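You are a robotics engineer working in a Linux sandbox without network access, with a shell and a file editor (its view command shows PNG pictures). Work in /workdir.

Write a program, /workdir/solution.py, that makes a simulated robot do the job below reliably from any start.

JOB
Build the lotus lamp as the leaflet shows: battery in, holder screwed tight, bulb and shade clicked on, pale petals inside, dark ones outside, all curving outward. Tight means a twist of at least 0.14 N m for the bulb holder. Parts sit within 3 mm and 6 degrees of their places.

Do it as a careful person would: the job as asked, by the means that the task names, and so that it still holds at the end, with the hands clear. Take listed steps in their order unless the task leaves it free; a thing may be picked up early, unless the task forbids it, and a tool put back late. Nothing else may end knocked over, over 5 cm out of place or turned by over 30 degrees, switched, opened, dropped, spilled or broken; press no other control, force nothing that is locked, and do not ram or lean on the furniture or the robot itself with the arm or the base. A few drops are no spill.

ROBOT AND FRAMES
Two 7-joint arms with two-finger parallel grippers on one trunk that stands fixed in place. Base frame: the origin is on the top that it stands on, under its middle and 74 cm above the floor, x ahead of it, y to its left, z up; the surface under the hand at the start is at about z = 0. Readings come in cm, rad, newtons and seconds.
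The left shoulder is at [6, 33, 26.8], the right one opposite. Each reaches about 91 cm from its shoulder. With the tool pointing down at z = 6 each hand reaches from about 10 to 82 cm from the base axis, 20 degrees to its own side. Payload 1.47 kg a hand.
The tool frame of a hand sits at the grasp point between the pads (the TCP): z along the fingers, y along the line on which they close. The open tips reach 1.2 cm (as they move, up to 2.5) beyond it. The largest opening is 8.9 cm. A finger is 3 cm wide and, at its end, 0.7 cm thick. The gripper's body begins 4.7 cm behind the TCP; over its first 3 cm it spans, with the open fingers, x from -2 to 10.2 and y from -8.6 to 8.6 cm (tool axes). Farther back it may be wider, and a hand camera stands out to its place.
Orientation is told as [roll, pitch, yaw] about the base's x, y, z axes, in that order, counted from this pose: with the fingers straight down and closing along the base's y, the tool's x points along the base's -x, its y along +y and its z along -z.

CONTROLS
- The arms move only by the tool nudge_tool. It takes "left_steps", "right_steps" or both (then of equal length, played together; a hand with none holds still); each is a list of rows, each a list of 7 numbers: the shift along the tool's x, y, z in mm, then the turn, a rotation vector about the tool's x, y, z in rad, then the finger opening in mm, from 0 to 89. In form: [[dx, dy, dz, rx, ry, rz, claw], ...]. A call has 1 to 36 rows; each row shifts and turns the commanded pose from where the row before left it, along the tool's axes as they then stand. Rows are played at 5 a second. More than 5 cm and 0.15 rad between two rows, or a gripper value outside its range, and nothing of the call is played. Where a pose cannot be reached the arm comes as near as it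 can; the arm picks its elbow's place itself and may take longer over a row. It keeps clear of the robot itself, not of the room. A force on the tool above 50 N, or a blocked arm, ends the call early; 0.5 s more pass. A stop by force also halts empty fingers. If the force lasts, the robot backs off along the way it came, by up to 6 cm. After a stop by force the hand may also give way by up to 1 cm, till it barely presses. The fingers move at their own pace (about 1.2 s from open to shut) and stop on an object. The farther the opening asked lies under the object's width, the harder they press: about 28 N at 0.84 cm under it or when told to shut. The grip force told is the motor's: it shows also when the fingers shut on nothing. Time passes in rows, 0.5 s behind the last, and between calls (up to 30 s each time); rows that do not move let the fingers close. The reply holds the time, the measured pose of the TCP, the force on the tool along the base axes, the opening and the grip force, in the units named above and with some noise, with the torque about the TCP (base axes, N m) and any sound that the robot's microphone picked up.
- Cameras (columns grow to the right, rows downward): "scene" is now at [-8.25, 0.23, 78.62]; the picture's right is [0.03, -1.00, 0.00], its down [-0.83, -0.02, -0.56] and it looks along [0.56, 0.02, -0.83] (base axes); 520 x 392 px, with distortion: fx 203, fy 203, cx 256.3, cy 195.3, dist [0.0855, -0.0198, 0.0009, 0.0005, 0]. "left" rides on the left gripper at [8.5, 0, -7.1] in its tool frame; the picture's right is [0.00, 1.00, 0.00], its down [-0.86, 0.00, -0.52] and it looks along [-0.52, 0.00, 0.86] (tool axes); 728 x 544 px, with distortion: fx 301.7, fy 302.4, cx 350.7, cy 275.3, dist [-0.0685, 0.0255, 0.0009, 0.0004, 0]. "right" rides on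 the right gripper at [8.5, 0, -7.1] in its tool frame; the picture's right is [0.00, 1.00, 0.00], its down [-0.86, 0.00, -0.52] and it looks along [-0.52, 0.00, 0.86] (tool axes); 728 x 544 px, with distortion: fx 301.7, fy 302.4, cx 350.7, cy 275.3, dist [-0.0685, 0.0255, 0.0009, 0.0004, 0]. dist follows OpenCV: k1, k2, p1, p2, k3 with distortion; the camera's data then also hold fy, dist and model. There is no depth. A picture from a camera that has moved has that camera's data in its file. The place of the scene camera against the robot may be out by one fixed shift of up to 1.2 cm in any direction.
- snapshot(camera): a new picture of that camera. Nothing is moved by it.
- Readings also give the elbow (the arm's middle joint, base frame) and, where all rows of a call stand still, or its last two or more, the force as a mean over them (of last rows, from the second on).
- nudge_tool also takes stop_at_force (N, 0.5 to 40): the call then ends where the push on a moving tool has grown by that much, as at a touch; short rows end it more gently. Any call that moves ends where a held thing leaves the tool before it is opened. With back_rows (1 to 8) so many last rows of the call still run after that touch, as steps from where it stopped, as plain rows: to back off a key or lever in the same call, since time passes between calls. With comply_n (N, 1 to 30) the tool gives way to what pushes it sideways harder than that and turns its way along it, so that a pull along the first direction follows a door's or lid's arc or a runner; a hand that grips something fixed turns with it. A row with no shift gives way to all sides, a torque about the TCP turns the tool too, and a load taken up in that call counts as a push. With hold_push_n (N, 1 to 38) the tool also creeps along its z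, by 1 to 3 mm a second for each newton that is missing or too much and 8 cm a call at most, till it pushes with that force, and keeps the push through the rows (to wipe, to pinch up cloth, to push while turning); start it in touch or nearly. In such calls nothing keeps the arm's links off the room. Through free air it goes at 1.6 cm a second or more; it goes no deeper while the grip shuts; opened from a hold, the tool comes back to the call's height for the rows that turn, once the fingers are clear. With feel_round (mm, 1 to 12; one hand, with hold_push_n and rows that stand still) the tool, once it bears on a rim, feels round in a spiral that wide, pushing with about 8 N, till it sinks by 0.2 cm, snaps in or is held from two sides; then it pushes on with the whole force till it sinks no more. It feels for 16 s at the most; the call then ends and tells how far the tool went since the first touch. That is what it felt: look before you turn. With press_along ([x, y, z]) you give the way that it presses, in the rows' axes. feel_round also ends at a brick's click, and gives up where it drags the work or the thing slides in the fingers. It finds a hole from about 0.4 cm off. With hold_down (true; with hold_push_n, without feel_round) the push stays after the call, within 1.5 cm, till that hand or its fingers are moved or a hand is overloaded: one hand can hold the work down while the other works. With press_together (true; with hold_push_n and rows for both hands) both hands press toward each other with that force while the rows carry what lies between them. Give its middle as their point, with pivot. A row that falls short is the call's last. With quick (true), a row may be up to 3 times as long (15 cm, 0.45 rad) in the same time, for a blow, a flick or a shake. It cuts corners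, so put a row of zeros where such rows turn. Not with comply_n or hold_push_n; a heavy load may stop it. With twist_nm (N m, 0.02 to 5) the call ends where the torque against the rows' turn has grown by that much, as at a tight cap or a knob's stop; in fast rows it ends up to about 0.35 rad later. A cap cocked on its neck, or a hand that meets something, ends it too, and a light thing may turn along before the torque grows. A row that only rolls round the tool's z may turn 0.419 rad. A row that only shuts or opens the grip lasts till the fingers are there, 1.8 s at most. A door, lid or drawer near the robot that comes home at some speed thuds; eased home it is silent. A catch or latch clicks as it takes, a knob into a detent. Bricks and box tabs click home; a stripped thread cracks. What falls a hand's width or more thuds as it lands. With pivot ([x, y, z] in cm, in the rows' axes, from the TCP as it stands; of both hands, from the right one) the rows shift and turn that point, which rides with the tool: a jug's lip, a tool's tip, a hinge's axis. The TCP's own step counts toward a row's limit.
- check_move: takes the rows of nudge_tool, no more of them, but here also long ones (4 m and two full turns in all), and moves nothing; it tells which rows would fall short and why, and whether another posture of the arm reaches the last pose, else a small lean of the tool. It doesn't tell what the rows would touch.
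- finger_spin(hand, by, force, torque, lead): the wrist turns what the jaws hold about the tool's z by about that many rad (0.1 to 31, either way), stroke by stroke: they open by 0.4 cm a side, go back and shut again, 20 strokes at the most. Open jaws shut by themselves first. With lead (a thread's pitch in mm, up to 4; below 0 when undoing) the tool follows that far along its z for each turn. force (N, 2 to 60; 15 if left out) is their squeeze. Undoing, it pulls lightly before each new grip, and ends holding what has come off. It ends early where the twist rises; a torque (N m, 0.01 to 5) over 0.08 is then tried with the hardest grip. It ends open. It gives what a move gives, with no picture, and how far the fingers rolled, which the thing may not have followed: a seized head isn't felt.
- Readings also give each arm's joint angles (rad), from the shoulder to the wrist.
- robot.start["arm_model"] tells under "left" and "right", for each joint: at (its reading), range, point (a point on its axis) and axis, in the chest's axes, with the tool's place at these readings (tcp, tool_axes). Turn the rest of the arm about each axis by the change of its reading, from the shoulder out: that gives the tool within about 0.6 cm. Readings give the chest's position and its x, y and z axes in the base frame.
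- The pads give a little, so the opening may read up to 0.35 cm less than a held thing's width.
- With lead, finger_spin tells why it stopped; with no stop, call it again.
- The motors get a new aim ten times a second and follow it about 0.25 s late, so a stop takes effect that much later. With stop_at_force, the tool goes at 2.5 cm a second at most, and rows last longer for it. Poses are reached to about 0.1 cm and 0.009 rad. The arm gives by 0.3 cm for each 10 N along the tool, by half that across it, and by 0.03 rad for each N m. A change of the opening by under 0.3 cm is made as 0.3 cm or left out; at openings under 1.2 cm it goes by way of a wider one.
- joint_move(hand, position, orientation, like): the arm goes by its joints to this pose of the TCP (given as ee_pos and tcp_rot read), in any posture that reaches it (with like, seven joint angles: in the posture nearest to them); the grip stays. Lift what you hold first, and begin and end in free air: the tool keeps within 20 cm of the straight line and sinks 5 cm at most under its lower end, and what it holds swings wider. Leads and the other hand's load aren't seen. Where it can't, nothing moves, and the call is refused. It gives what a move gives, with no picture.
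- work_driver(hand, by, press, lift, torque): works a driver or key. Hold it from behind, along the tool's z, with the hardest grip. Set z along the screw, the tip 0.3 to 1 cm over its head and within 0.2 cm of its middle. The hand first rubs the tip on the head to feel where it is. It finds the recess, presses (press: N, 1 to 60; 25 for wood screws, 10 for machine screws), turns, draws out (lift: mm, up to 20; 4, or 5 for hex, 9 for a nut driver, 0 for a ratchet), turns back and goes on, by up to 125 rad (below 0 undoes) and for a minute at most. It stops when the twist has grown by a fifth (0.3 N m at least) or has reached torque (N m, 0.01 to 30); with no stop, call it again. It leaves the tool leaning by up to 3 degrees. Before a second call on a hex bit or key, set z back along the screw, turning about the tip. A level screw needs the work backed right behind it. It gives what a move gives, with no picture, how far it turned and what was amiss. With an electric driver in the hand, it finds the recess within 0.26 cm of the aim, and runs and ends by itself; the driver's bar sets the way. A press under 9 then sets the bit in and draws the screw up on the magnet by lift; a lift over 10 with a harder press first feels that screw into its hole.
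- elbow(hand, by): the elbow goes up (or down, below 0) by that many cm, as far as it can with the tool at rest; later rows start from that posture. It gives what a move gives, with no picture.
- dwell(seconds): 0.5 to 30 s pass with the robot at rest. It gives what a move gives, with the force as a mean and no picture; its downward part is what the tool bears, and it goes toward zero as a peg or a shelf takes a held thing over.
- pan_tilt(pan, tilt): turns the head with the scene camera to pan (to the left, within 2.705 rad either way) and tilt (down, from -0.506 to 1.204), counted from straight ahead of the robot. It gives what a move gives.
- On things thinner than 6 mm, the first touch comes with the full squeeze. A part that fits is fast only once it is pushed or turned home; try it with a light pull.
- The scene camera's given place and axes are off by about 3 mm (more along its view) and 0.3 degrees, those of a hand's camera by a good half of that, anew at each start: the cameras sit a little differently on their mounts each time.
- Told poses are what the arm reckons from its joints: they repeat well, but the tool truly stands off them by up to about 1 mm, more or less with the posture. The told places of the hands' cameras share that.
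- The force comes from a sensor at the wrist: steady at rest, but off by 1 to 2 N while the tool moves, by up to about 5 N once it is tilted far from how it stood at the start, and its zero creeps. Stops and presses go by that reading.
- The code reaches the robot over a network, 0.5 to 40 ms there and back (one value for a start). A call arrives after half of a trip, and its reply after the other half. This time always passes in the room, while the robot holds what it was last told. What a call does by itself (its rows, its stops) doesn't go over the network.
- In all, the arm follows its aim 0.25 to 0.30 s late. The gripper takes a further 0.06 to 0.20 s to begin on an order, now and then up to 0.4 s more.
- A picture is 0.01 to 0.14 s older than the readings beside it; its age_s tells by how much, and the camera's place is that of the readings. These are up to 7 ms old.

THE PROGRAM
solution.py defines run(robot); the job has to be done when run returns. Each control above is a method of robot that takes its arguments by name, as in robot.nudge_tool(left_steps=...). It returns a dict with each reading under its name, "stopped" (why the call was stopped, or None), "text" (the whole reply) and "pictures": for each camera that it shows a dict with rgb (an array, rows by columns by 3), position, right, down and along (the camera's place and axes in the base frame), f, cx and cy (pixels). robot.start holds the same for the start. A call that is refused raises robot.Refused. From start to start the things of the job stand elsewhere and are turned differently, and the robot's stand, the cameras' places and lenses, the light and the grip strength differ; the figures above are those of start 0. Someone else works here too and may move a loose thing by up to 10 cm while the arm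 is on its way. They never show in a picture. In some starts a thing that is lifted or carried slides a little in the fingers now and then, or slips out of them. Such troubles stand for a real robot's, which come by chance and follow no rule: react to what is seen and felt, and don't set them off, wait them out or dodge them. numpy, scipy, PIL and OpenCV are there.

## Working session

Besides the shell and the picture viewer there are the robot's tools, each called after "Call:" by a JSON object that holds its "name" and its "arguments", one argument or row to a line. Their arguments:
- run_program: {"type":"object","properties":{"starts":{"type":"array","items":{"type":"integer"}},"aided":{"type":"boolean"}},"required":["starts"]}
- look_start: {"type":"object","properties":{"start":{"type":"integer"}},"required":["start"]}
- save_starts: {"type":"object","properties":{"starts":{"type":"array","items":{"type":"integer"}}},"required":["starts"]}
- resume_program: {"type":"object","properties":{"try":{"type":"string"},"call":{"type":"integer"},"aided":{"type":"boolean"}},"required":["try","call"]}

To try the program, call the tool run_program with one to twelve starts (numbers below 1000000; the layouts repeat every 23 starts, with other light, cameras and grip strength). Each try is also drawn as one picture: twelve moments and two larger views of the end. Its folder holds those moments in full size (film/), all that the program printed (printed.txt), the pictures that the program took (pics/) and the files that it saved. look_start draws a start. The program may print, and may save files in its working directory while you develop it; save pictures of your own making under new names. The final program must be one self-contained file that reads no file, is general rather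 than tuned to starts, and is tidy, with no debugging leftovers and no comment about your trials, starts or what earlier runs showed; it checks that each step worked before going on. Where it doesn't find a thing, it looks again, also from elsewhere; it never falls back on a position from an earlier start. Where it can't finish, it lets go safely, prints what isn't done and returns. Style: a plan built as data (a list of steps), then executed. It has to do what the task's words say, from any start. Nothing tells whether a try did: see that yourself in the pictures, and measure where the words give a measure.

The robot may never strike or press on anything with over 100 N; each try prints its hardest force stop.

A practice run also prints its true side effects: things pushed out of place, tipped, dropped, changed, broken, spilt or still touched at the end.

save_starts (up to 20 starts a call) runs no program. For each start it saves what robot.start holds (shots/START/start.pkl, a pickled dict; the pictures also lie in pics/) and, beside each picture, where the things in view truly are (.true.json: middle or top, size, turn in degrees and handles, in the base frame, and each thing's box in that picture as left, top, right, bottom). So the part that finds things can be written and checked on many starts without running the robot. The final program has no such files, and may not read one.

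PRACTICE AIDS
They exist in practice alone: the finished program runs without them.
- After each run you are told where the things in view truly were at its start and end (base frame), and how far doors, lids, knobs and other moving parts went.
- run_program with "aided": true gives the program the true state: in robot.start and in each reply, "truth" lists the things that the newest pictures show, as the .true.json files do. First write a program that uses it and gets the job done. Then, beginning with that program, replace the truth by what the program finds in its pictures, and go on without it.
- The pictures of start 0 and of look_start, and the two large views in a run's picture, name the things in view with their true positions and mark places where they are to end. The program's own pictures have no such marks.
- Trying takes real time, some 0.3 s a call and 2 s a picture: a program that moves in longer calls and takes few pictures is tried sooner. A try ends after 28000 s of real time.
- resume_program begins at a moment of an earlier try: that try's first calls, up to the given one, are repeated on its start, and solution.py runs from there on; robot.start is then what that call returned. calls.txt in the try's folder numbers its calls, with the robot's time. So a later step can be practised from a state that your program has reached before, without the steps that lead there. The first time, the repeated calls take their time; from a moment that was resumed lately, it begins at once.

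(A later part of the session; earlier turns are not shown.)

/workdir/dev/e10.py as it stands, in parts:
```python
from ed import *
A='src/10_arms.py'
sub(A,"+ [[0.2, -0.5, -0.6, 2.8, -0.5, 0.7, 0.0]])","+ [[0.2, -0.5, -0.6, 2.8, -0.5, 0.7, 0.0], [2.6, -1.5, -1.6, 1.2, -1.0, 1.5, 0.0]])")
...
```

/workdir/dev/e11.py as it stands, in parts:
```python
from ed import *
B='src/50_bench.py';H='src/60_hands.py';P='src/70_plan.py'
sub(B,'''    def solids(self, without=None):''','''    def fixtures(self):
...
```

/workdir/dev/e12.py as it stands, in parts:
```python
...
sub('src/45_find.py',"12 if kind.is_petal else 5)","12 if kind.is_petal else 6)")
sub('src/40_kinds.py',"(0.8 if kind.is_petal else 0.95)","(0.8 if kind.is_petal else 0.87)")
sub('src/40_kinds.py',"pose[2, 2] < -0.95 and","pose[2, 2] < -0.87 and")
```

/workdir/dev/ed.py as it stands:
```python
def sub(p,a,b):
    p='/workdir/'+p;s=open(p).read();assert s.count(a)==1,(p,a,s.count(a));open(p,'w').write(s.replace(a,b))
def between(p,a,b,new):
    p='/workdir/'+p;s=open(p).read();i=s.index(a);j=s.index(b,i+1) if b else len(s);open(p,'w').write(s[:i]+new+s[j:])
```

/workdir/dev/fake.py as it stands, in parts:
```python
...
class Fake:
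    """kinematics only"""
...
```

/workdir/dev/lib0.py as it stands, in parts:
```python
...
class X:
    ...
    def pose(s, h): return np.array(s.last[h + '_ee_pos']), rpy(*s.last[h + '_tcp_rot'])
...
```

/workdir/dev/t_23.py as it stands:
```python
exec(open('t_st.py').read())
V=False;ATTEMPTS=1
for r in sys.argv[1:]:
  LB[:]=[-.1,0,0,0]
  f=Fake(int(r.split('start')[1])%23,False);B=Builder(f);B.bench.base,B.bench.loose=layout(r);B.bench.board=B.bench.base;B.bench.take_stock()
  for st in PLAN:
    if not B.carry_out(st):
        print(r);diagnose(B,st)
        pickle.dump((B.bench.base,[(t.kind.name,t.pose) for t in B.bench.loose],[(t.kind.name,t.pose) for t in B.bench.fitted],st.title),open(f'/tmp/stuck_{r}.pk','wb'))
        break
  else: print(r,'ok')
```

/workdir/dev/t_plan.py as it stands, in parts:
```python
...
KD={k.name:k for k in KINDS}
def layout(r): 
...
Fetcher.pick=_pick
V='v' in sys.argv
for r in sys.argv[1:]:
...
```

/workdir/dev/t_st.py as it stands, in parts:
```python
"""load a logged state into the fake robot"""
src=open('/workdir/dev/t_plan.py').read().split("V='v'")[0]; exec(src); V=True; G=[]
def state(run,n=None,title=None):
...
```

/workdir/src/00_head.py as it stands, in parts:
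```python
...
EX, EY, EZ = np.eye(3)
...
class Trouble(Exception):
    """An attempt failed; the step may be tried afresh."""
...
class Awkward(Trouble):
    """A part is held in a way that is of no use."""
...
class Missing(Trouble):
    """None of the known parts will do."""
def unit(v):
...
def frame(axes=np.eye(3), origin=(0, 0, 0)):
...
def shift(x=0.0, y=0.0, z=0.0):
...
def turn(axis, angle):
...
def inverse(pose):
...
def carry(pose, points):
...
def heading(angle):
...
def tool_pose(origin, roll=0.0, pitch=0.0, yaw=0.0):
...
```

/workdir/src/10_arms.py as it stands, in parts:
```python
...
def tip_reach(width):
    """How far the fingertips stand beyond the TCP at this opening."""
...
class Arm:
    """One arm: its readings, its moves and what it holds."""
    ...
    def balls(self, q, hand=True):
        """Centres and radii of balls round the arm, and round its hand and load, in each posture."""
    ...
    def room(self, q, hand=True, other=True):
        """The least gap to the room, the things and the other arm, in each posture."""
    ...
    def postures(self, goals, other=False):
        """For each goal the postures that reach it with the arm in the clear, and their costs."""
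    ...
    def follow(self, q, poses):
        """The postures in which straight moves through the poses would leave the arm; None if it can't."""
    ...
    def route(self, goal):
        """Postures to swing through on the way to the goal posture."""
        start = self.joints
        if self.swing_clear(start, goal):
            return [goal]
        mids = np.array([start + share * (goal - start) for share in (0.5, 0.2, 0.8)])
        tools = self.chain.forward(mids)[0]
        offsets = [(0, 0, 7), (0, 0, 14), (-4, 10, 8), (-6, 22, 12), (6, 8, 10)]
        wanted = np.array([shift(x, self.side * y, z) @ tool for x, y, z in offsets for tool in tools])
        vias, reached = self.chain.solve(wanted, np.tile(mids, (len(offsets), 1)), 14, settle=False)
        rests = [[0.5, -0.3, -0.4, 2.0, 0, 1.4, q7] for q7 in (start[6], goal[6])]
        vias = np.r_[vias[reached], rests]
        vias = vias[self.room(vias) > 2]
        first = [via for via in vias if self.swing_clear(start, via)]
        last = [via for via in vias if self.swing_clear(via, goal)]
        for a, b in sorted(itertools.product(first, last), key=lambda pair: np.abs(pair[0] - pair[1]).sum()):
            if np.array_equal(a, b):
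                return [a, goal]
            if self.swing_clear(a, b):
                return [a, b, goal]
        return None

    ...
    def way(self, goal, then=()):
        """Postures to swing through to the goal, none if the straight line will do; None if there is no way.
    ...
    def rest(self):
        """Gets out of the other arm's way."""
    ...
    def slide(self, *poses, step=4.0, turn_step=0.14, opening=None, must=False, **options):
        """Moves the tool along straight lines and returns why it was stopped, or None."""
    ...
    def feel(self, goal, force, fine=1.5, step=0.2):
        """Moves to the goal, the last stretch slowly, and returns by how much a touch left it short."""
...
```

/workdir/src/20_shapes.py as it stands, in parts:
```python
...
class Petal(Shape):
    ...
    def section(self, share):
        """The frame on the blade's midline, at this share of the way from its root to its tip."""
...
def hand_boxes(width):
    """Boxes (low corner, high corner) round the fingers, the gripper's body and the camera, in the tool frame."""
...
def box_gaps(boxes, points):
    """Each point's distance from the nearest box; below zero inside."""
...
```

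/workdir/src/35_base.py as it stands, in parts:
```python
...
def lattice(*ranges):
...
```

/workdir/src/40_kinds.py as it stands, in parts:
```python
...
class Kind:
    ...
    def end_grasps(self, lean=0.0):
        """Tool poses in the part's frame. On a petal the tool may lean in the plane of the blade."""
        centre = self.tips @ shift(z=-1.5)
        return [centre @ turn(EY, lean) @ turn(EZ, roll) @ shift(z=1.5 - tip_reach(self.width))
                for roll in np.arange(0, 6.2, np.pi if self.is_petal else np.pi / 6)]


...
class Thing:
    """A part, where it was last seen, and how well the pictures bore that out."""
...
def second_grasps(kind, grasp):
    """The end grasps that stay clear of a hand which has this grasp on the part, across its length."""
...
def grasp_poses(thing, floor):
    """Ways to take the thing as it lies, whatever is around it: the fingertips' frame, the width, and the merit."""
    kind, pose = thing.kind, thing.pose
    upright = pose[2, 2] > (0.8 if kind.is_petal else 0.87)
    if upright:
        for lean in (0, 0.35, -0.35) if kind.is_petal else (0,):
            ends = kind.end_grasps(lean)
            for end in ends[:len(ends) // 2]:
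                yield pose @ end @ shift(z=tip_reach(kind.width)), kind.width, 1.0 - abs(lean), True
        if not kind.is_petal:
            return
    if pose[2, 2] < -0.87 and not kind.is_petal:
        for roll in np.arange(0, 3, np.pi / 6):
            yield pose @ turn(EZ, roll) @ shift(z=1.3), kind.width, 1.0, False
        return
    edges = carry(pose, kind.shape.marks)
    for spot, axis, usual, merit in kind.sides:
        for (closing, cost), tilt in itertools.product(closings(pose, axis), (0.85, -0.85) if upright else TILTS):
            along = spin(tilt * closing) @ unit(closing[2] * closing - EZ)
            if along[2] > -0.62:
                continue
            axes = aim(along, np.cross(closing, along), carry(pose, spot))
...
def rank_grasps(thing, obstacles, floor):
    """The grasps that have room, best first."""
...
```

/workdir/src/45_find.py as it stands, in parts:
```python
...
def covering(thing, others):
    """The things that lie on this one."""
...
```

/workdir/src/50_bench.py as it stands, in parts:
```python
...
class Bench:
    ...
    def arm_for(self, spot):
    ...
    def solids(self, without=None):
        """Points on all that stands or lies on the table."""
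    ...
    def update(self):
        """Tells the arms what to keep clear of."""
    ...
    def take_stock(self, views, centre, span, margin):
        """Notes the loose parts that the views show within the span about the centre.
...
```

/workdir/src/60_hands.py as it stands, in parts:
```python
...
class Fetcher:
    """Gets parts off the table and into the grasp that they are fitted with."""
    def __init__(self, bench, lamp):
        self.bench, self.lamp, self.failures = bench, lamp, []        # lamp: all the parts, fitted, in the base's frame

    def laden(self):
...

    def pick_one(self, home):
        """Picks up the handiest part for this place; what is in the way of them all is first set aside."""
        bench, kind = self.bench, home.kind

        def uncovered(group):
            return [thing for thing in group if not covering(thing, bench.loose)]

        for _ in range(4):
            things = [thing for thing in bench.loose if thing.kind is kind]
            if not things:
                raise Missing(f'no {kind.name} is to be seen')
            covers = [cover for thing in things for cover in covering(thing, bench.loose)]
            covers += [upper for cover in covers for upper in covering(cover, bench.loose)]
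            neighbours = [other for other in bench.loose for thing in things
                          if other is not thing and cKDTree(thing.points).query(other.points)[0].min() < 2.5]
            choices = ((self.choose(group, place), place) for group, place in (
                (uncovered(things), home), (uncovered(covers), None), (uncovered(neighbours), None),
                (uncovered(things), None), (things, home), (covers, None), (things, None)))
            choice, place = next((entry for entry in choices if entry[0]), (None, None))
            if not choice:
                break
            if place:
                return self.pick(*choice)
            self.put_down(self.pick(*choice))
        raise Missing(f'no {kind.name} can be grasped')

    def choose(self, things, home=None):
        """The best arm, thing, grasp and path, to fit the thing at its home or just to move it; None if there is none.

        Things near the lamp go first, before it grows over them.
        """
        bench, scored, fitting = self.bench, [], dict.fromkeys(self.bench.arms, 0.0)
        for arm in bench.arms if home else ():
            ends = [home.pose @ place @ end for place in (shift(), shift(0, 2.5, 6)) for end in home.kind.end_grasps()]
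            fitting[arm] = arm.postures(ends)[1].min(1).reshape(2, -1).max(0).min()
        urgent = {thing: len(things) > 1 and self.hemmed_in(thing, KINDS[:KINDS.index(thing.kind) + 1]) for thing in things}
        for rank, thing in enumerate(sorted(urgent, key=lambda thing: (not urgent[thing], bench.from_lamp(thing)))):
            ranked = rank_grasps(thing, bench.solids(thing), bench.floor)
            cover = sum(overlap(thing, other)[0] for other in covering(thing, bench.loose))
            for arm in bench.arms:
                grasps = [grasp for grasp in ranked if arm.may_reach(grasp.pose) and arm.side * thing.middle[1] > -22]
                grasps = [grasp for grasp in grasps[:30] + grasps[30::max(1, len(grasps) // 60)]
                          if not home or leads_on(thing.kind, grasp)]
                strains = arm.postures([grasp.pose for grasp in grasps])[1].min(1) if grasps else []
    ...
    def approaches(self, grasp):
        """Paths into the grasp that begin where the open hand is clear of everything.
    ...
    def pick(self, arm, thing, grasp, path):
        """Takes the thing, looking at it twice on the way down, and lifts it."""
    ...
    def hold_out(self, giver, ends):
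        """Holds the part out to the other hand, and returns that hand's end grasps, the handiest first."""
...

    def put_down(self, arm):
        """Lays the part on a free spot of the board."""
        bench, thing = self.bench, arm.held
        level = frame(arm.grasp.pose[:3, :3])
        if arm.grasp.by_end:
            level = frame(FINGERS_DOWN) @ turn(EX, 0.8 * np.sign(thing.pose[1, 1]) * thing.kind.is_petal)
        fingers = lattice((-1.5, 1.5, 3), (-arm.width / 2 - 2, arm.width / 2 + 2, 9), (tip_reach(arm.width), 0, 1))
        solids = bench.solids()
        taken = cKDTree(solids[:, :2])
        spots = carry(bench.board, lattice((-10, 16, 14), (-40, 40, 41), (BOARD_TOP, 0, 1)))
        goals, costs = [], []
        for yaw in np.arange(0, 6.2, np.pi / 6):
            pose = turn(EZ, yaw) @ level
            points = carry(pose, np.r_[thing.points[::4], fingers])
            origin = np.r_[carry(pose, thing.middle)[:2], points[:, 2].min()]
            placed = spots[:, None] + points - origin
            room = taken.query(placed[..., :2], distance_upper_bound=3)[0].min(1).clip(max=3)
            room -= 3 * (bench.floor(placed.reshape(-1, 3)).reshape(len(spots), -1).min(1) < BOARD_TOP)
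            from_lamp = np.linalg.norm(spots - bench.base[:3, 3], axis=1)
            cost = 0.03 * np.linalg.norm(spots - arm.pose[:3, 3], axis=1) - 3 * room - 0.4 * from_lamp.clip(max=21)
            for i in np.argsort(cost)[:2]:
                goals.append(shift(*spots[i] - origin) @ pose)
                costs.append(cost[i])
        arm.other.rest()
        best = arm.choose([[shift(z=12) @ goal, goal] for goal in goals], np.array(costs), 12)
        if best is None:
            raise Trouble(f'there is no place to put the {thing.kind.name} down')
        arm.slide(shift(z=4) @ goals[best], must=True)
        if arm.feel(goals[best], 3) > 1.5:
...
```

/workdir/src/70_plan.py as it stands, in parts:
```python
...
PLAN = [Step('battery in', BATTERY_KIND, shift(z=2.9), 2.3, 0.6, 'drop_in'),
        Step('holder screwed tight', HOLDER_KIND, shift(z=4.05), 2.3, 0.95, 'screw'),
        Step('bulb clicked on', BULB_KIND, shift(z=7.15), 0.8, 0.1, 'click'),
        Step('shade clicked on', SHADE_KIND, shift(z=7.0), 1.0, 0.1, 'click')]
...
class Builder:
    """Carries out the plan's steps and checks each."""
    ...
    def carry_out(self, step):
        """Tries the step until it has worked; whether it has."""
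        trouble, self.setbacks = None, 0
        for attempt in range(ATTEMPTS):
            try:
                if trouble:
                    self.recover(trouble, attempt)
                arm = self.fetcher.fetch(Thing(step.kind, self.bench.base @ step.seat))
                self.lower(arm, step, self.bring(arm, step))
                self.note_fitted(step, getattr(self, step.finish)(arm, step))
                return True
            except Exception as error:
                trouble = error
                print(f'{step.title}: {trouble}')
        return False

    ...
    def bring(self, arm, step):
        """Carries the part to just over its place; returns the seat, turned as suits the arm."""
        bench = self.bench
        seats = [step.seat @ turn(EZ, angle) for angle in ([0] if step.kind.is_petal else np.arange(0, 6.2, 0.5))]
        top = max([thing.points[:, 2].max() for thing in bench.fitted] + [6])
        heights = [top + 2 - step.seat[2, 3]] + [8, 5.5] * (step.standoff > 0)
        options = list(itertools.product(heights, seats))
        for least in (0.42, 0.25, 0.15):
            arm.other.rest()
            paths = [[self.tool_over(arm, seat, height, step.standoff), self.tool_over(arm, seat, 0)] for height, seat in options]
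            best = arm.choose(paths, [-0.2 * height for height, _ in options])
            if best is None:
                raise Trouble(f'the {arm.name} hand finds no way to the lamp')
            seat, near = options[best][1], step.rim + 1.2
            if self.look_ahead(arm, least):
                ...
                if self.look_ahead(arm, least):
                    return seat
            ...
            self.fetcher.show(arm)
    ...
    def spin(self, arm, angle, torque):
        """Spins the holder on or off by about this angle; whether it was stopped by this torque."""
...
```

```bash
cd /workdir/dev && cat > t_25.py <<'E'
exec(open('t_st.py').read())
def stuck(r):
    base,loose,fitted,title=pk(f'/tmp/stuck_{r}.pk')
    f=Fake(int(r.split('start')[1])%23,False);B=Builder(f);b=B.bench;b.base=b.board=base
    b.loose=[Thing(KD[n],T) for n,T in loose];b.fitted=[Thing(KD[n],T) for n,T in fitted];b.take_stock()
    st=[s for s in PLAN if s.title==title][0]
    return B,st
def why(arm,q):
    c,r=arm.balls(q[None]);d,i=arm.body.obstacles.query(c[0]);g=d-r;k=g.argmin();gc=((c[0]-arm.body.corner).min(-1)-r);kc=gc.argmin()
    return f'ball{k} gap{g[k]:.1f} at{arm.body.obstacles.data[i[k]].round(0)} wall{gc[kc]:.1f}/{kc}'
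if __name__=='__main__':
  for r in sys.argv[1:]:
    B,st=stuck(r);b=B.bench;F=B.fetcher;print(r)
    for t in b.loose:
      if t.kind is st.kind:
        gs=rank_grasps(t,b.solids(t),b.floor);arm=b.arm_for(t.middle);arm.other.rest()
        for g in gs[:8]:
            q,c=arm.postures([g.pose]);k=c[0].argmin()
            print(f' m{g.merit:.2f} z{g.pose[:3,2]} x{g.pose[:3,0]} cost{c[0,k]:.1f} q{q[0,k]}',why(arm,q[0,k]))
            if np.isfinite(c[0,k]):
              for path in F.approaches(g):
                (qq,),(cc,)=arm.postures([path[0]],other=True);s=''
                for i in np.argsort(cc)[:min(3,np.isfinite(cc).sum())]:
                    p=arm.follow(qq[i],path[1:]);s+=f' [c{cc[i]:.1f} '+('nofollow' if p is None else f'room{arm.room(p,False,False).min():.1f} route{arm.route(qq[i]) is not None}')+']'
                print('      from',path[0][:3,3],s or 'no posture')
E
python3 t_25.py 036_start102 037_start93 030_start2 030_start5 037_start96
```

```text
036_start102
 m1.81 z[ 0.32  0.02 -0.95] x[-0.05  1.   -0.  ] cost5.4 q[ 0.17 -0.25  0.31  2.99  2.56 -0.11  2.58] ball23 gap-0.5 at[ 32. -30.   4.] wall-1.4/19
      from [ 23.33 -30.93  13.54] no posture
      from [ 27.12 -30.93  14.12] no posture
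 m1.73 z[ 0.24  0.01 -0.97] x[-0.05  1.   -0.  ] cost2.2 q[ 0.57 -0.18 -0.18  2.9   2.57 -0.21  2.46] ball23 gap-0.9 at[ 32. -30.   4.] wall-0.9/19
      from [ 24.36 -30.88  13.86] no posture
      from [ 28.18 -30.88  14.14]  [c1.2 nofollow] [c1.2 nofollow] [c1.2 nofollow]
 m1.71 z[ 0.32  0.02 -0.95] x[-0.05  1.   -0.  ] cost5.2 q[ 0.18 -0.25  0.27  2.99  2.54 -0.11  2.57] ball23 gap-0.3 at[ 32. -32.   4.] wall-1.4/19
      from [ 23.36 -31.4   13.54] no posture
      from [ 27.14 -31.4   14.12] no posture
 m1.61 z[ 0.32  0.02 -0.95] x[ 0.05 -1.    0.  ] costinf q[ 0.1  -0.53 -0.61  3.06 -1.43  0.11  2.42] ball23 gap2.8 at[ 32. -36.   4.] wall4.8/8
 m1.59 z[ 0.24  0.01 -0.97] x[-0.05  1.   -0.  ] cost2.2 q[ 0.6  -0.18 -0.22  2.91  2.55 -0.21  2.46] ball23 gap-0.6 at[ 32. -30.   4.] wall-0.9/19
      from [ 24.37 -31.35  13.86] no posture
      from [ 28.19 -31.35  14.14]  [c1.2 nofollow] [c1.2 nofollow] [c1.2 nofollow]
 m1.53 z[ 0.24  0.01 -0.97] x[ 0.05 -1.    0.  ] cost2.3 q[ 0.75 -0.2  -0.28  2.94  2.39 -0.23 -0.43] ball19 gap-0.9 at[ 32. -30.   4.] wall-0.9/23
      from [ 24.36 -30.88  13.86] no posture
      from [ 28.18 -30.88  14.14]  [c1.2 nofollow] [c1.2 nofollow] [c1.2 nofollow]
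 m1.51 z[ 0.32  0.02 -0.95] x[ 0.05 -1.    0.  ] cost5.3 q[ 0.2  -0.26  0.28  3.01  2.47 -0.11 -0.47] ball19 gap-0.3 at[ 32. -32.   4.] wall-1.4/23
      from [ 23.36 -31.4   13.54] no posture
      from [ 27.14 -31.4   14.12] no posture
 m1.39 z[ 0.32  0.02 -0.95] x[-0.05  1.   -0.  ] cost5.0 q[ 0.2  -0.25  0.23  3.    2.52 -0.11  2.56] ball23 gap-0.5 at[ 32. -32.   4.] wall-1.4/19
      from [ 23.38 -31.87  13.54] no posture
      from [ 27.16 -31.87  14.12] no posture
037_start93
 m0.54 z[ 0.43  0.47 -0.77] x[-0.02 -0.85 -0.53] cost4.8 q[ 1.1  -0.47 -1.    3.06  2.76  0.18 -0.97] ball19 gap-0.1 at[ 32. -22.   4.] wall-1.2/23
      from [ 22.35 -26.16  11.97] no posture
      from [ 25.55 -26.16  13.09]  [c1.6 room-6.5 routeTrue]
 m0.44 z[ 0.36  0.49 -0.79] x[-0.06 -0.84 -0.54] cost4.0 q[ 1.2  -0.47 -1.03  3.01  2.6   0.11 -0.72] ball19 gap-0.5 at[ 32. -22.   4.] wall-0.8/23
      from [ 23.3  -26.37  12.23] no posture
      from [ 26.54 -26.37  13.07]  [c1.2 room-7.5 routeTrue]
 m0.24 z[ 0.36  0.49 -0.79] x[0.06 0.84 0.54] cost4.1 q[ 1.21 -0.47 -1.05  3.01  2.61  0.11  2.4 ] ball23 gap-0.5 at[ 32. -22.   4.] wall-0.8/19
      from [ 23.3  -26.37  12.23] no posture
      from [ 26.54 -26.37  13.07]  [c1.2 room-7.5 routeTrue]
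030_start2
 m0.54 z[ 0.3   0.5  -0.81] x[-0.17 -0.81 -0.56] cost2.8 q[ 0.49  0.61 -1.08  3.04 -1.45 -1.16  2.65] ball19 gap-0.5 at[ 34. -28.   4.] wall-0.4/23
      from [ 25.05 -32.73  12.31]  [c2.4 room0.5 routeTrue]
      from [ 28.33 -32.73  12.9 ]  [c1.1 nofollow]
 m0.34 z[ 0.3   0.5  -0.81] x[0.17 0.81 0.56] cost2.7 q[ 0.5   0.62 -1.09  3.04 -1.45 -1.17 -0.49] ball23 gap-0.5 at[ 34. -28.   4.] wall-0.4/19
      from [ 25.05 -32.73  12.31]  [c2.4 room0.5 routeTrue]
      from [ 28.33 -32.73  12.9 ]  [c1.1 nofollow]
030_start5
 m2.05 z[-0.01  0.26 -0.97] x[-0.02 -0.97 -0.26] costinf q[ 1.62 -0.9  -1.91  2.1  -0.77  0.95  1.73] ball12 gap-5.8 at[ 45. -56.  28.] wall-5.7/9
 m2.05 z[-0.01  0.26 -0.97] x[0.02 0.97 0.26] costinf q[ 1.66 -0.83 -1.97  2.11 -0.68  0.9  -1.47] ball12 gap-5.4 at[ 45. -56.  28.] wall-4.3/9
037_start96
 m1.05 z[ 0.  0. -1.] x[0.97 0.25 0.  ] cost3.1 q[ 0.44 -0.72 -1.27  3.03 -1.15  0.76  0.53] ball23 gap-0.6 at[28. 38.  4.] wall-0.3/19
      from [25.9  42.82 13.6 ] no posture
      from [29.67 42.82 12.93]  [c0.1 room-2.1 routeTrue] [c0.1 room-2.1 routeTrue] [c0.1 room-2.1 routeTrue]
 m0.85 z[ 0.  0. -1.] x[-0.97 -0.25  0.  ] costinf q[ 0.58 -1.23 -1.47  2.99 -1.42  1.25 -2.47] ball19 gap-0.6 at[28. 38.  4.] wall-4.7/8
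```

```bash
cd /workdir/dev && cat > e18.py <<'E'
from ed import *
F='src/40_kinds.py'
between(F,'''        """Tool poses in the part's frame. On a petal''','''                for roll in np.arange(0, 6.2, np.pi if''','''        """Tool poses in the part's frame. The tool may lean, in the plane of its pads."""
        centre = self.tips @ shift(z=-1.5 - (0 if self.is_petal else 1.2 * abs(lean)))
        return [centre @ turn(EZ, roll) @ turn(EY, lean) @ shift(z=1.5 - tip_reach(self.width))
''')
sub(F,"for lean in (0, 0.35, -0.35) if kind.is_petal else (0,):","for lean in (0, 0.35, -0.35) if kind.is_petal else (0, 0.3, -0.3, 0.55, -0.55):")
sub(F,"kind.width, 1.0 - abs(lean), True","kind.width, 1.0 - 1.5 * abs(lean), True")
sub(F,'''        for roll in np.arange(0, 3, np.pi / 6):
            yield pose @ turn(EZ, roll) @ shift(z=1.3), kind.width, 1.0, False''','''        for roll, lean in itertools.product(np.arange(0, 3, np.pi / 6), (0, 0.3, -0.3)):
            yield pose @ turn(EZ, roll) @ turn(EY, lean) @ shift(z=1.3), kind.width, 1.0 - 1.5 * abs(lean), False''')
F='src/60_hands.py'
between(F,'''    def pick_one(''','''    def choose(''','''    def pick_one(self, home):
        """Picks up the handiest part for this place; if there is none, it sets aside or drags what it can, to make one."""
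        bench, kind = self.bench, home.kind

        def uncovered(group):
            return [thing for thing in group if not covering(thing, bench.loose)]

        def promising(group):
            return [thing for thing in uncovered(group)
                    if sum(cdist([pose[:3, 3]], thing.points).min() < 3.5 for pose in self.failures) < 3]

        for _ in range(4):
            things = [thing for thing in bench.loose if thing.kind is kind]
            if not things:
                raise Missing(f'no {kind.name} is to be seen')
            covers = [cover for thing in things for cover in covering(thing, bench.loose)]
            covers += [upper for cover in covers for upper in covering(cover, bench.loose)]
            neighbours = [other for other in bench.loose for thing in things
                          if other is not thing and cKDTree(thing.points).query(other.points)[0].min() < 2]
            for group, place in ((promising(things), home), (promising(covers), None), (promising(neighbours), None),
                                 (promising(things), None), (None, None), (things, home), (covers + things, None)):
                choice = group and self.choose(group, place)
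                if choice and place:
                    return self.pick(*choice)
                if choice:
                    self.put_down(self.pick(*choice))
                if choice or group is None and any(self.drag(thing) for thing in uncovered(things + covers)):
                    break
            else:
                break
        raise Missing(f'no {kind.name} can be grasped')

''')
sub(F,'''    def put_down(self, arm):''','''    def drag(self, thing):
        """Drags a part to a handier spot, with the shut fingertips pressing on it; whether there was a way."""
        bench, arm, solids = self.bench, self.bench.arm_for(thing.middle), self.bench.solids(thing)
        moves = [length * heading(angle) for length in (2.5, 5) for angle in np.arange(0, 6.2, np.pi / 6)]
        move = max(moves, key=lambda move: self.prospect(arm, thing, move))
        spot = carry(thing.pose, thing.kind.shape.section(0.35)[:3, 3]) if thing.kind.is_petal else thing.middle
        spot[2] = thing.points[cdist([spot[:2]], thing.points[:, :2])[0] < 1, 2].max(initial=spot[2])
        solids, paths, costs = solids[np.linalg.norm(solids - spot, axis=1) < 25], [], []
        for yaw, lean in itertools.product(np.arange(0, 6.2, np.pi / 6), (0, 0.45, -0.45)):
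            pose = tool_pose(spot, yaw=yaw) @ turn(EX, lean) @ shift(z=-tip_reach(0))
            path = [shift(z=8) @ pose, pose, shift(*move) @ pose]
            if min(box_gaps(hand_boxes(0), carry(inverse(stop), solids)).min(initial=9) for stop in path) > 0.3:
                paths.append(path)
                costs.append(2 * abs(lean) + arm.postures(path[1:])[1].min(1).max())
        arm.other.rest()
        best = arm.choose(paths, np.array(costs), 8, opening=0) if paths else None
        if best is None:
            return False
        above, pose, _ = paths[best]
        self.failures, bench.fresh = [], False
        arm.slide(shift(z=3) @ pose, must=True)
        arm.feel(shift(z=-0.8) @ pose, 3, 2)
        arm.slide(shift(*move) @ arm.target, step=0.25, hold_push_n=4, press_along=(-pose[2, :3]).tolist())
        arm.target = arm.pose
        arm.slide(shift(z=2) @ arm.target, shift(*move) @ above, step=1.5)
        bench.search(thing.middle + move)
        return True

    def prospect(self, arm, thing, move):
        """How good a grasp is to be had on the thing once it is dragged by this move, less for what it would run into."""
        bench, solids = self.bench, self.bench.solids(thing)
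        swept = np.concatenate([thing.points + share * move for share in (0.25, 0.5, 0.75, 1)])
        gaps, nearest = cKDTree(solids[:, :2]).query(swept[:, :2], 3)
        blocked = ((gaps < 0.5) & (solids[nearest, 2] > swept[:, 2:] + 0.3)).any(1).mean()
        floor, across = bench.floor(swept), thing.pose[:3, 0]
        level = spin(np.cross(across, unit(across * (1, 1, 0))) * thing.kind.is_petal)
        moved = Thing(thing.kind, frame(level, thing.middle + move) @ shift(*-thing.middle) @ thing.pose)
        moved.pose[2, 3] -= (moved.points[:, 2] - bench.floor(moved.points)).min()
        grasps = rank_grasps(moved, solids, bench.floor)[:12]
        strains = arm.postures([grasp.pose for grasp in grasps])[1].min(1) if grasps else []
        merit = max([grasp.merit - 0.4 * strain for grasp, strain in zip(grasps, strains)] + [-1])
        return merit - 30 * (blocked + np.mean(floor < 0)) - 3 * np.mean(swept[:, 2] < floor - 0.3) + 0.05 * np.linalg.norm(move)

    def put_down(self, arm):''')
sub(F,'''"""Lays the part on a free spot of the board."""''','''"""Lays the part on a free spot of the board, or of the table beside it."""''')
between(F,"        solids = bench.solids()\n        taken =","        goals, costs = [], []",'''        taken = cKDTree(bench.solids()[:, :2])
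        wanted = [other.points[:, :2] for other in bench.loose if not other.kind.is_petal]
        wanted = cKDTree(np.concatenate(wanted + [[bench.base[:2, 3]]]))
        spots = carry(bench.board, lattice((-10, 16, 14), (-40, 48, 45), (0, 0, 1)))
        spots[:, 2] = bench.floor(spots)
''')
between(F,"            room = taken.query(","            for i in np.argsort(cost)[:2]",'''            room = np.minimum(taken.query(placed[..., :2], distance_upper_bound=3)[0],
                              wanted.query(placed[..., :2], distance_upper_bound=6)[0] - 2.5).min(1).clip(max=3)
            uneven = np.ptp(bench.floor(placed.reshape(-1, 3)).reshape(len(spots), -1), axis=1) > 0
            from_lamp = np.linalg.norm(spots - bench.base[:3, 3], axis=1)
            cost = 0.03 * np.linalg.norm(spots - arm.pose[:3, 3], axis=1) - 3 * room - 0.4 * from_lamp.clip(max=21)
            cost += 9 * uneven - 2 * spots[:, 2] + 0.5 * np.maximum(-arm.side * spots[:, 1] - 20, 0)
''')
E
python3 e18.py; cat >> t_plan.py <<'E'
E
python3 - <<'E'
s=open('/workdir/dev/t_plan.py').read()
s=s.replace("V='v' in sys.argv","""_d=Fetcher.drag
def _drag(s,thing):
    got={}
    def search(spot): got['spot']=spot
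    s.bench.search=search;r=_d(s,thing);del s.bench.search
    print('   drag',thing.kind.name,thing.middle,r,r and got['spot']-thing.middle)
    if r:
        across=thing.pose[:3,0];level=spin(np.cross(across,unit(across*(1,1,0)))*thing.kind.is_petal)
        thing.pose=frame(level,got['spot'])@shift(*-thing.middle)@thing.pose;thing.pose[2,3]-=(thing.points[:,2]-s.bench.floor(thing.points)).min();s.bench.update()
    return r
Fetcher.drag=_drag
V='v' in sys.argv""")
open('/workdir/dev/t_plan.py','w').write(s)
E
(timeout 570 python3 -u t_plan.py 036_start101 036_start107 030_start3 030_start5 036_start102 > /tmp/o1 2>&1 &  timeout 570 python3 -u t_plan.py 037_start112 037_start114 037_start93 037_start96 030_start2 > /tmp/o2 2>&1; wait); cat /tmp/o1 /tmp/o2 | uniq -c| cut -c1-170
```

```text
      1    drag dark petal [37.12 44.3   1.26] True [2.5  4.33 0.  ]
      1 036_start101 20 t 1076 calls 637 cpu 51 picks 23 worst merits [0.95 0.95 1.06 1.3 ]
      1 036_start107 20 t 1017 calls 612 cpu 41 picks 23 worst merits [0.35 0.66 1.16 1.17]
      1    drag dark petal [38.83 22.61  2.41] True [0. 5. 0.]
      1 030_start3 20 t 980 calls 593 cpu 43 picks 21 worst merits [1.28 1.37 1.37 1.59]
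      1 030_start5 20 t 945 calls 583 cpu 42 picks 21 worst merits [0.72 1.   1.14 1.18]
      1    drag pale petal [ 27.45 -25.32   0.67] True [-2.5  -4.33  0.  ]
      1 036_start102 20 t 1028 calls 618 cpu 40 picks 22 worst merits [0.62 1.27 1.47 1.48]
      1    drag dark petal [46.58 24.59  2.62] False False
      1 dark petal in socket 8: no dark petal can be grasped
      1    drag dark petal [46.58 24.59  2.62] False False
      1 dark petal in socket 8: no dark petal can be grasped
      1    drag dark petal [46.58 24.59  2.62] False False
      1 dark petal in socket 8: no dark petal can be grasped
      1    drag dark petal [46.58 24.59  2.62] False False
      1 dark petal in socket 8: no dark petal can be grasped
      1    drag dark petal [46.58 24.59  2.62] False False
      1 dark petal in socket 8: no dark petal can be grasped
      1    drag dark petal [46.58 24.59  2.62] False False
      1 dark petal in socket 8: no dark petal can be grasped
      1    drag dark petal [46.58 24.59  2.62] False False
      1 dark petal in socket 8: no dark petal can be grasped
      1    drag dark petal [46.58 24.59  2.62] False False
      1 dark petal in socket 8: no dark petal can be grasped
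      1    drag dark petal [46.58 24.59  2.62] False False
      1 dark petal in socket 8: no dark petal can be grasped
      1    drag dark petal [46.58 24.59  2.62] False False
      1 dark petal in socket 8: no dark petal can be grasped
      1    drag dark petal [46.58 24.59  2.62] False False
      1 dark petal in socket 8: no dark petal can be grasped
      1    drag dark petal [46.58 24.59  2.62] False False
      1 dark petal in socket 8: no dark petal can be grasped
      1 037_start112 19 t 1238 calls 763 cpu 91 picks 20 worst merits [1.15 1.21 1.26 1.36]
      1    drag dark petal [47.21 45.93  0.74] True [-2.5   4.33  0.  ]
      1 037_start114 20 t 970 calls 582 cpu 40 picks 20 worst merits [0.43 0.86 1.03 1.18]
      1    drag pale petal [ 27.01 -25.22   0.89] True [ 2.5  -4.33  0.  ]
      2 dark petal in socket 1: the hands find no place to pass the dark petal
     12 dark petal in socket 2: no dark petal can be grasped
      1 037_start93 16 t 2390 calls 1576 cpu 249 picks 67 worst merits [1.24 1.44 1.45 1.47]
      1    drag pale petal [ 54.51 -15.36   2.02] True [-2.5   4.33  0.  ]
      1    drag dark petal [32.36 44.54  0.92] True [2.5  4.33 0.  ]
      1 037_start96 20 t 962 calls 579 cpu 45 picks 20 worst merits [0.74 1.14 1.18 1.2 ]
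      1    drag pale petal [ 28.45 -28.37   1.14] True [ 1.25 -2.17  0.  ]
      1 030_start2 20 t 972 calls 585 cpu 35 picks 21 worst merits [0.99 1.02 1.05 1.53]
```

```bash
cd /workdir/dev && sed -i 's/ATTEMPTS=1/ATTEMPTS=3/' t_23.py && (python3 -u t_23.py 037_start112 > /tmp/o1 2>&1 &  timeout 150 python3 -u t_plan.py v 037_start93 > /tmp/o2 2>&1; wait); cat /tmp/o1 | cut -c1-170; sed -n '12,34p' /tmp/o2; python3 t_15.py 037_start112 b;  python3 t_15.py 037_start93 c; python3 -c "
import cv2,numpy as np
cv2.imwrite('/workdir/v/a.png',cv2.resize(np.vstack([cv2.imread('/workdir/v/%s.png'%k) for k in 'bc']),None,fx=1.3,fy=1.3))"
```

```text
   drag dark petal [46.58 24.59  2.62] False False
dark petal in socket 8: no dark petal can be grasped
   drag dark petal [46.58 24.59  2.62] False False
dark petal in socket 8: no dark petal can be grasped
   drag dark petal [46.58 24.59  2.62] False False
dark petal in socket 8: no dark petal can be grasped
037_start112
dark petal [46.58 24.59  2.62] axis [0.59 0.76 0.26] low 0.88 poses 125 ranked 0 second 0 covers 0
   pick r pale petal [ 58. -32.   1.] w1.6/3.0 at [ 0.   1.9 -0.1] tilt 0.02 m1.72 t591 cpu28
   drag pale petal [ 27.01 -25.22   0.89] True [ 2.5  -4.33  0.  ]
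   pick r pale petal [ 30. -30.   2.] w1.6/3.0 at [-0.   0.6 -0.6] tilt 0.30 m2.02 t643 cpu34
   pick r dark petal [58. 14.  3.] w5.3/6.7 at [0.1 0.4 5. ] tilt 0.32 m1.47 t688 cpu37
dark petal in socket 1: the hands find no place to pass the dark petal
   pick r dark petal [58. 14.  3.] w5.3/6.7 at [0.1 0.4 5. ] tilt 0.32 m1.48 t718 cpu57
dark petal in socket 1: the hands find no place to pass the dark petal
   pick r dark petal [58. 14.  3.] w5.4/6.8 at [-0.   0.4  6.4] tilt 0.37 m1.44 t748 cpu76
   pick l dark petal [32. 20.  3.] w5.7/7.1 at [0.3 1.2 6.1] tilt 0.30 m1.24 t789 cpu78
   pick l dark petal [50. 30.  7.] w0.6/1.9 at [-0.   4.1 11.6] tilt 0.22 m2.12 t829 cpu80
   pick l dark petal [31. 33.  2.] w1.6/3.0 at [-0.  -2.2  0.8] tilt 0.08 m1.75 t855 cpu80
   pick l dark petal [49. 42.  2.] w5.4/6.8 at [0.  0.8 6.3] tilt 0.05 m1.93 t898 cpu82
   pick l dark petal [42. 46.  1.] w1.6/3.0 at [-0.  -1.9  0.9] tilt 0.03 m2.09 t922 cpu85
   pick l dark petal [60. 36.  2.] w1.6/3.0 at [-0.  -1.4  0.8] tilt 0.03 m2.27 t950 cpu88
   pick l dark petal [60. 36.  2.] w1.6/3.0 at [-0.  -1.4  0.8] tilt 0.03 m2.27 t972 cpu91
dark petal in socket 2: no dark petal can be grasped
   pick l dark petal [60. 36.  2.] w1.6/3.0 at [-0.  -1.4  0.8] tilt 0.03 m2.27 t1034 cpu95
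   pick l dark petal [60. 36.  2.] w1.6/3.0 at [-0.  -1.4  0.8] tilt 0.03 m2.27 t1057 cpu99
   pick l dark petal [60. 36.  2.] w1.6/3.0 at [-0.  -1.4  0.8] tilt 0.03 m2.27 t1080 cpu102
   pick l dark petal [60. 36.  2.] w1.6/3.0 at [-0.  -1.4  0.8] tilt 0.03 m2.27 t1103 cpu105
dark petal in socket 2: no dark petal can be grasped
   pick l dark petal [60. 36.  2.] w1.6/3.0 at [ 0.  -1.4  0.8] tilt 0.03 m2.27 t1157 cpu109
   pick l dark petal [60. 36.  2.] w1.6/3.0 at [-0.  -1.4  0.8] tilt 0.03 m2.27 t1181 cpu112
[43.98 -3.05 -0.01] [1, 1, 1, 1, 8, 8]
[44.13  1.98 -0.  ] [1, 1, 1, 1, 8, 8]
```

View /workdir/v/a.png

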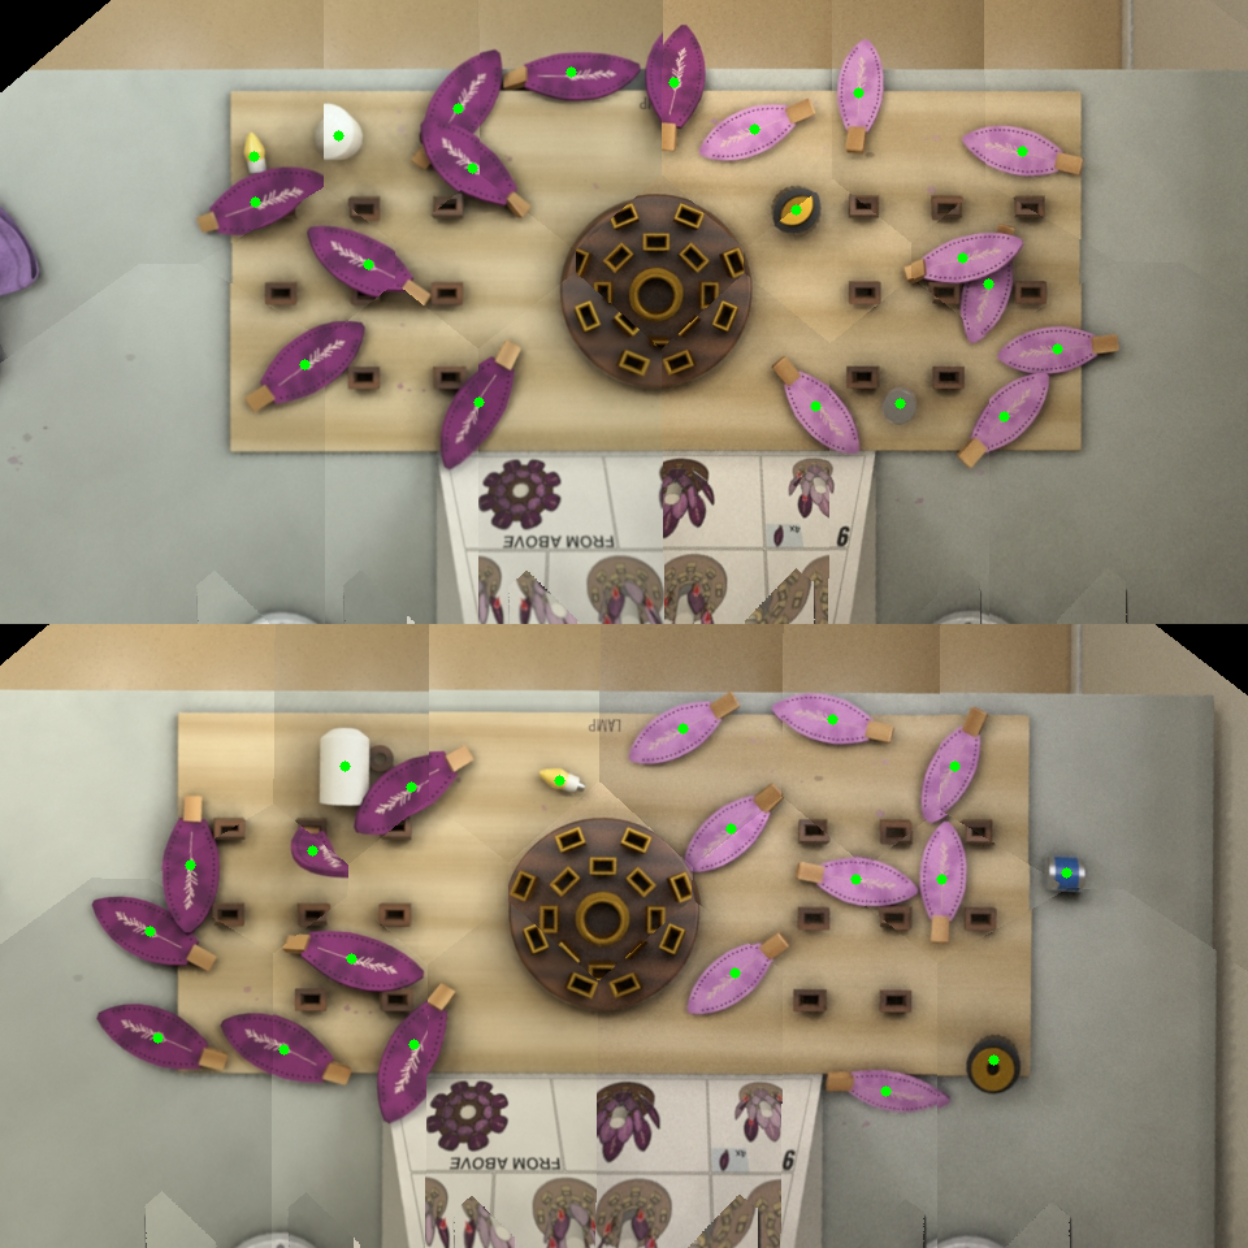

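```bash
cd /workdir/dev && cat > t_26.py <<'E'
exec(open('t_25.py').read().split("if __name__")[0])
r='037_start93';V=False;LB[:]=[-.1,0,0,0]
f=Fake(int(r.split('start')[1])%23,False);B=Builder(f);B.bench.base,B.bench.loose=layout(r);B.bench.board=B.bench.base;B.bench.take_stock()
for st in PLAN[:12]: B.carry_out(st)
st=PLAN[12];F=B.fetcher;arm=F.pick_one(Thing(st.kind,B.bench.base@st.seat));print(arm.name,arm.joints,arm.pose[:3,3],arm.held.pose)
arm.other.rest();print(arm.other.pose[:3,3])
_c=Arm.choose
def choose(s,paths,extra=0.,tries=4,opening=None):
    q,c=s.postures([p[0] for p in paths]);print('extra',np.round(extra,1),'own',c.min(1).round(1))
    for p in paths[:6]:
        (qq,),(cc,)=s.postures([p[0]],other=True);i=cc.argmin();print(p[0][:3,3],p[0][:3,2],cc[i],qq[i],why(s,qq[i]),np.isfinite(cc[i]) and s.route(qq[i]) is not None)
    print('here',why(s,s.joints));return _c(s,paths,extra,tries,opening)
Arm.choose=choose
F.hold_out(arm,list(second_grasps(st.kind,arm.grasp)))
E
python3 t_26.py 2>&1 | cut -c1-220
```

```text
   drag pale petal [ 27.01 -25.22   0.89] True [ 2.5  -4.33  0.  ]
right [ 0.83  0.52 -0.01  1.63 -0.28  0.76  0.5 ] [53.04 12.48 15.36] [[ 0.03  0.34  0.94 -4.87]
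 [ 0.99  0.08 -0.06  0.2 ]
 [-0.1   0.94 -0.34  1.31]
 [ 0.    0.    0.    1.  ]]
[40. 38. 28.]
extra [-1.4 -0.8 -0.8 -1.5 -0.9 -0.9 -0.9 -0.3 -0.3 -1.  -0.4 -0.4] own [0.1 0.1 1.7 0.1 0.1 0.7 0.  0.1 0.7 0.1 0.1 0.6]
[ 43.84 -20.18  21.5 ] [ 0.01  0.39 -0.92] 0.05005856351931954 [ 0.5  -0.29 -0.34  2.42  0.37  0.95 -1.56] ball0 gap7.7 at[ 13. -19.  27.] wall11.6/8 False
[ 45.16 -20.03  21.24] [-0.55  0.3  -0.78] 0.07395169238892343 [ 0.5   0.29 -0.45  1.78  0.45  1.71 -1.79] ball1 gap7.2 at[ 13. -19.  27.] wall16.0/0 False
[ 42.59 -19.93  21.08] [ 0.57  0.3  -0.77] 1.7176239467694723 [ 0.7  -0.66 -0.57  2.92 -0.69  0.16 -0.54] ball0 gap8.9 at[ 13. -19.  27.] wall3.4/8 True
[ 43.84 -19.9   20.24] [ 0.01  0.6  -0.8 ] 0.10777796377141227 [ 0.5  -0.24 -0.45  2.46  0.68  0.97 -1.87] ball0 gap7.7 at[ 13. -19.  27.] wall11.7/8 False
[ 45.16 -19.68  20.03] [-0.55  0.48 -0.68] 0.12359243775537969 [ 0.5   0.35 -0.55  1.82  0.64  1.74 -2.03] ball1 gap7.0 at[ 13. -19.  27.] wall14.9/62 False
[ 42.59 -19.55  19.9 ] [ 0.57  0.48 -0.67] 0.7375792945444098 [ 0.8  -0.39 -0.95  2.73 -1.83 -0.32  0.51] ball0 gap9.5 at[ 13. -19.  27.] wall6.0/8 True
here ball62 gap2.0 at[48.  8. 13.] wall11.0/54
Traceback (most recent call last):
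  File "/workdir/dev/t_26.py", line 14, in <module>
    F.hold_out(arm,list(second_grasps(st.kind,arm.grasp)))
    ~~~~~~~~~~^^^^^^^^^^^^^^^^^^^^^^^^^^^^^^^^^^^^^^^^^^^^
  File "/workdir/src/60_hands.py", line 257, in hold_out
    raise Awkward(f'the hands find no place to pass the {kind.name}')
Awkward: the hands find no place to pass the dark petal
```

```bash
cd /workdir/dev && cat > e19.py <<'E'
from ed import *
F='src/10_arms.py'
sub(F,"for share in (0.5, 0.2, 0.8)])","for share in (0.5, 0.2, 0.8, 0, 1)])")
sub(F,"key=lambda pair: np.abs(pair[0] - pair[1]).sum()):","key=lambda pair: np.abs(pair[0] - pair[1]).sum())[:80]:")
F='src/60_hands.py'
sub(F,'''        self.bench, self.lamp, self.failures = bench, lamp, []        # lamp: all the parts, fitted, in the base's frame
''','''        self.bench, self.lamp = bench, lamp           # lamp: all the parts, fitted, in the frame of its base
        self.failures, self.misses = [], []           # grasps that have failed, and arms that didn't get to the place
''')
sub(F,"for place in (shift(), shift(0, 2.5, 6))","for place in (shift(), shift(0, 3, 6.5))")
sub(F,".reshape(2, -1).max(0).min()\n",".reshape(2, -1).max(0).min() + 6 * self.misses.count(arm)\n")
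sub(F,'''                    self.put_down(self.pick(*choice))
                if choice or group''','''                    self.put_down(self.pick(*choice), across=choice[1] in things)
                if choice or group''')
sub(F,'''    def put_down(self, arm):
        """Lays the part on a free spot of the board, or of the table beside it."""''','''    def put_down(self, arm, across=False):
        """Lays the part on a free spot of the board or of the table beside it; with across, where the other hand gets at it."""''')
sub(F,"+ 0.5 * np.maximum(-arm.side * spots[:, 1] - 20, 0)\n","+ 0.5 * np.maximum(-arm.side * spots[:, 1] - 20, 0)\n            cost += across * 0.5 * np.clip(arm.side * spots[:, 1] - 8, 0, 12)\n")
sub(F,"for stop in path) > 0.3:","for stop in path[1:]) > -0.1:")
sub(F,"step=0.25, hold_push_n=4,","step=0.25, stop_at_force=10, hold_push_n=4,")
F='src/70_plan.py'
sub(F,'''                raise Trouble(f'the {arm.name} hand finds no way to the lamp')''','''                self.fetcher.misses.append(arm)
                raise Awkward(f'the {arm.name} hand finds no way to the lamp')''')
sub(F,"        trouble, self.setbacks = None, 0\n","        trouble, self.setbacks, self.fetcher.misses = None, 0, []\n")
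E
python3 e19.py
A="036_start101 037_start112 036_start108 036_start102 036_start103 036_start105 036_start106 036_start107 036_start109 030_start0 030_start2 030_start3"; B="037_start93 037_start110 037_start113 037_start114  037_start96 037_start99 030_start6 030_start8 030_start12 030_start19 030_start5"
(timeout 570 python3 -u t_plan.py $A > /tmp/o1 2>&1 &  timeout 570 python3 -u t_plan.py $B > /tmp/o2 2>&1; wait); cat /tmp/o1 /tmp/o2 | uniq -c | cut -c1-170
```

```text
      1    drag dark petal [37.12 44.3   1.26] True [2.5  4.33 0.  ]
      1 036_start101 20 t 1102 calls 655 cpu 43 picks 24 worst merits [0.95 0.95 1.06 1.3 ]
      1    drag dark petal [46.58 24.59  2.62] True [-1.25  2.17  0.  ]
      1 037_start112 20 t 966 calls 584 cpu 34 picks 21 worst merits [1.15 1.21 1.26 1.36]
      1 036_start108 20 t 1006 calls 611 cpu 37 picks 22 worst merits [0.45 0.5  0.52 0.71]
      1    drag pale petal [ 27.45 -25.32   0.67] True [-2.5  -4.33  0.  ]
      1 036_start102 20 t 1060 calls 638 cpu 38 picks 23 worst merits [0.62 1.27 1.47 1.48]
      1 036_start103 20 t 980 calls 599 cpu 37 picks 22 worst merits [1.11 1.23 1.3  1.36]
      1 036_start105 20 t 969 calls 574 cpu 41 picks 21 worst merits [0.44 0.46 0.46 1.61]
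      1 036_start106 20 t 981 calls 593 cpu 42 picks 22 worst merits [-0.3   0.18  1.53  1.66]
      1 036_start107 20 t 1027 calls 612 cpu 37 picks 23 worst merits [0.35 0.66 1.16 1.17]
      1 036_start109 20 t 972 calls 593 cpu 37 picks 21 worst merits [0.07 0.37 0.86 1.06]
      1 030_start0 20 t 981 calls 581 cpu 49 picks 21 worst merits [0.49 1.15 1.22 1.44]
      1    drag pale petal [ 28.45 -28.37   1.14] True [ 1.25 -2.17  0.  ]
      1 030_start2 20 t 972 calls 585 cpu 37 picks 21 worst merits [0.99 1.02 1.05 1.53]
      1    drag dark petal [38.83 22.61  2.41] True [0. 5. 0.]
      1 030_start3 20 t 1010 calls 611 cpu 48 picks 22 worst merits [1.28 1.37 1.37 1.59]
      1    drag pale petal [ 27.01 -25.22   0.89] True [ 2.5  -4.33  0.  ]
      1 037_start93 20 t 1035 calls 614 cpu 48 picks 22 worst merits [0.39 1.24 1.45 1.47]
      1 037_start110 20 t 938 calls 575 cpu 39 picks 20 worst merits [-0.07  1.14  1.32  1.37]
      1 037_start113 20 t 942 calls 573 cpu 32 picks 20 worst merits [0.22 0.76 0.88 0.89]
      1    drag dark petal [47.21 45.93  0.74] True [-2.5   4.33  0.  ]
      1 037_start114 20 t 998 calls 600 cpu 41 picks 21 worst merits [0.43 0.86 1.03 1.18]
      1    drag pale petal [ 54.51 -15.36   2.02] True [-2.5   4.33  0.  ]
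      1    drag dark petal [32.36 44.54  0.92] True [2.5  4.33 0.  ]
      1 037_start96 20 t 992 calls 599 cpu 37 picks 21 worst merits [0.94 1.14 1.18 1.2 ]
      1 037_start99 20 t 962 calls 566 cpu 37 picks 21 worst merits [0.33 0.75 1.01 1.06]
      1 030_start6 20 t 1049 calls 631 cpu 50 picks 23 worst merits [0.11 0.76 0.92 1.14]
      1 030_start8 20 t 1079 calls 650 cpu 55 picks 24 worst merits [0.51 0.54 0.67 1.32]
      1 030_start12 20 t 937 calls 572 cpu 34 picks 20 worst merits [0.21 0.63 1.13 1.34]
      1 030_start19 20 t 1011 calls 621 cpu 40 picks 22 worst merits [0.81 1.23 1.23 1.57]
      1 030_start5 20 t 945 calls 583 cpu 45 picks 21 worst merits [0.72 1.   1.14 1.18]
```

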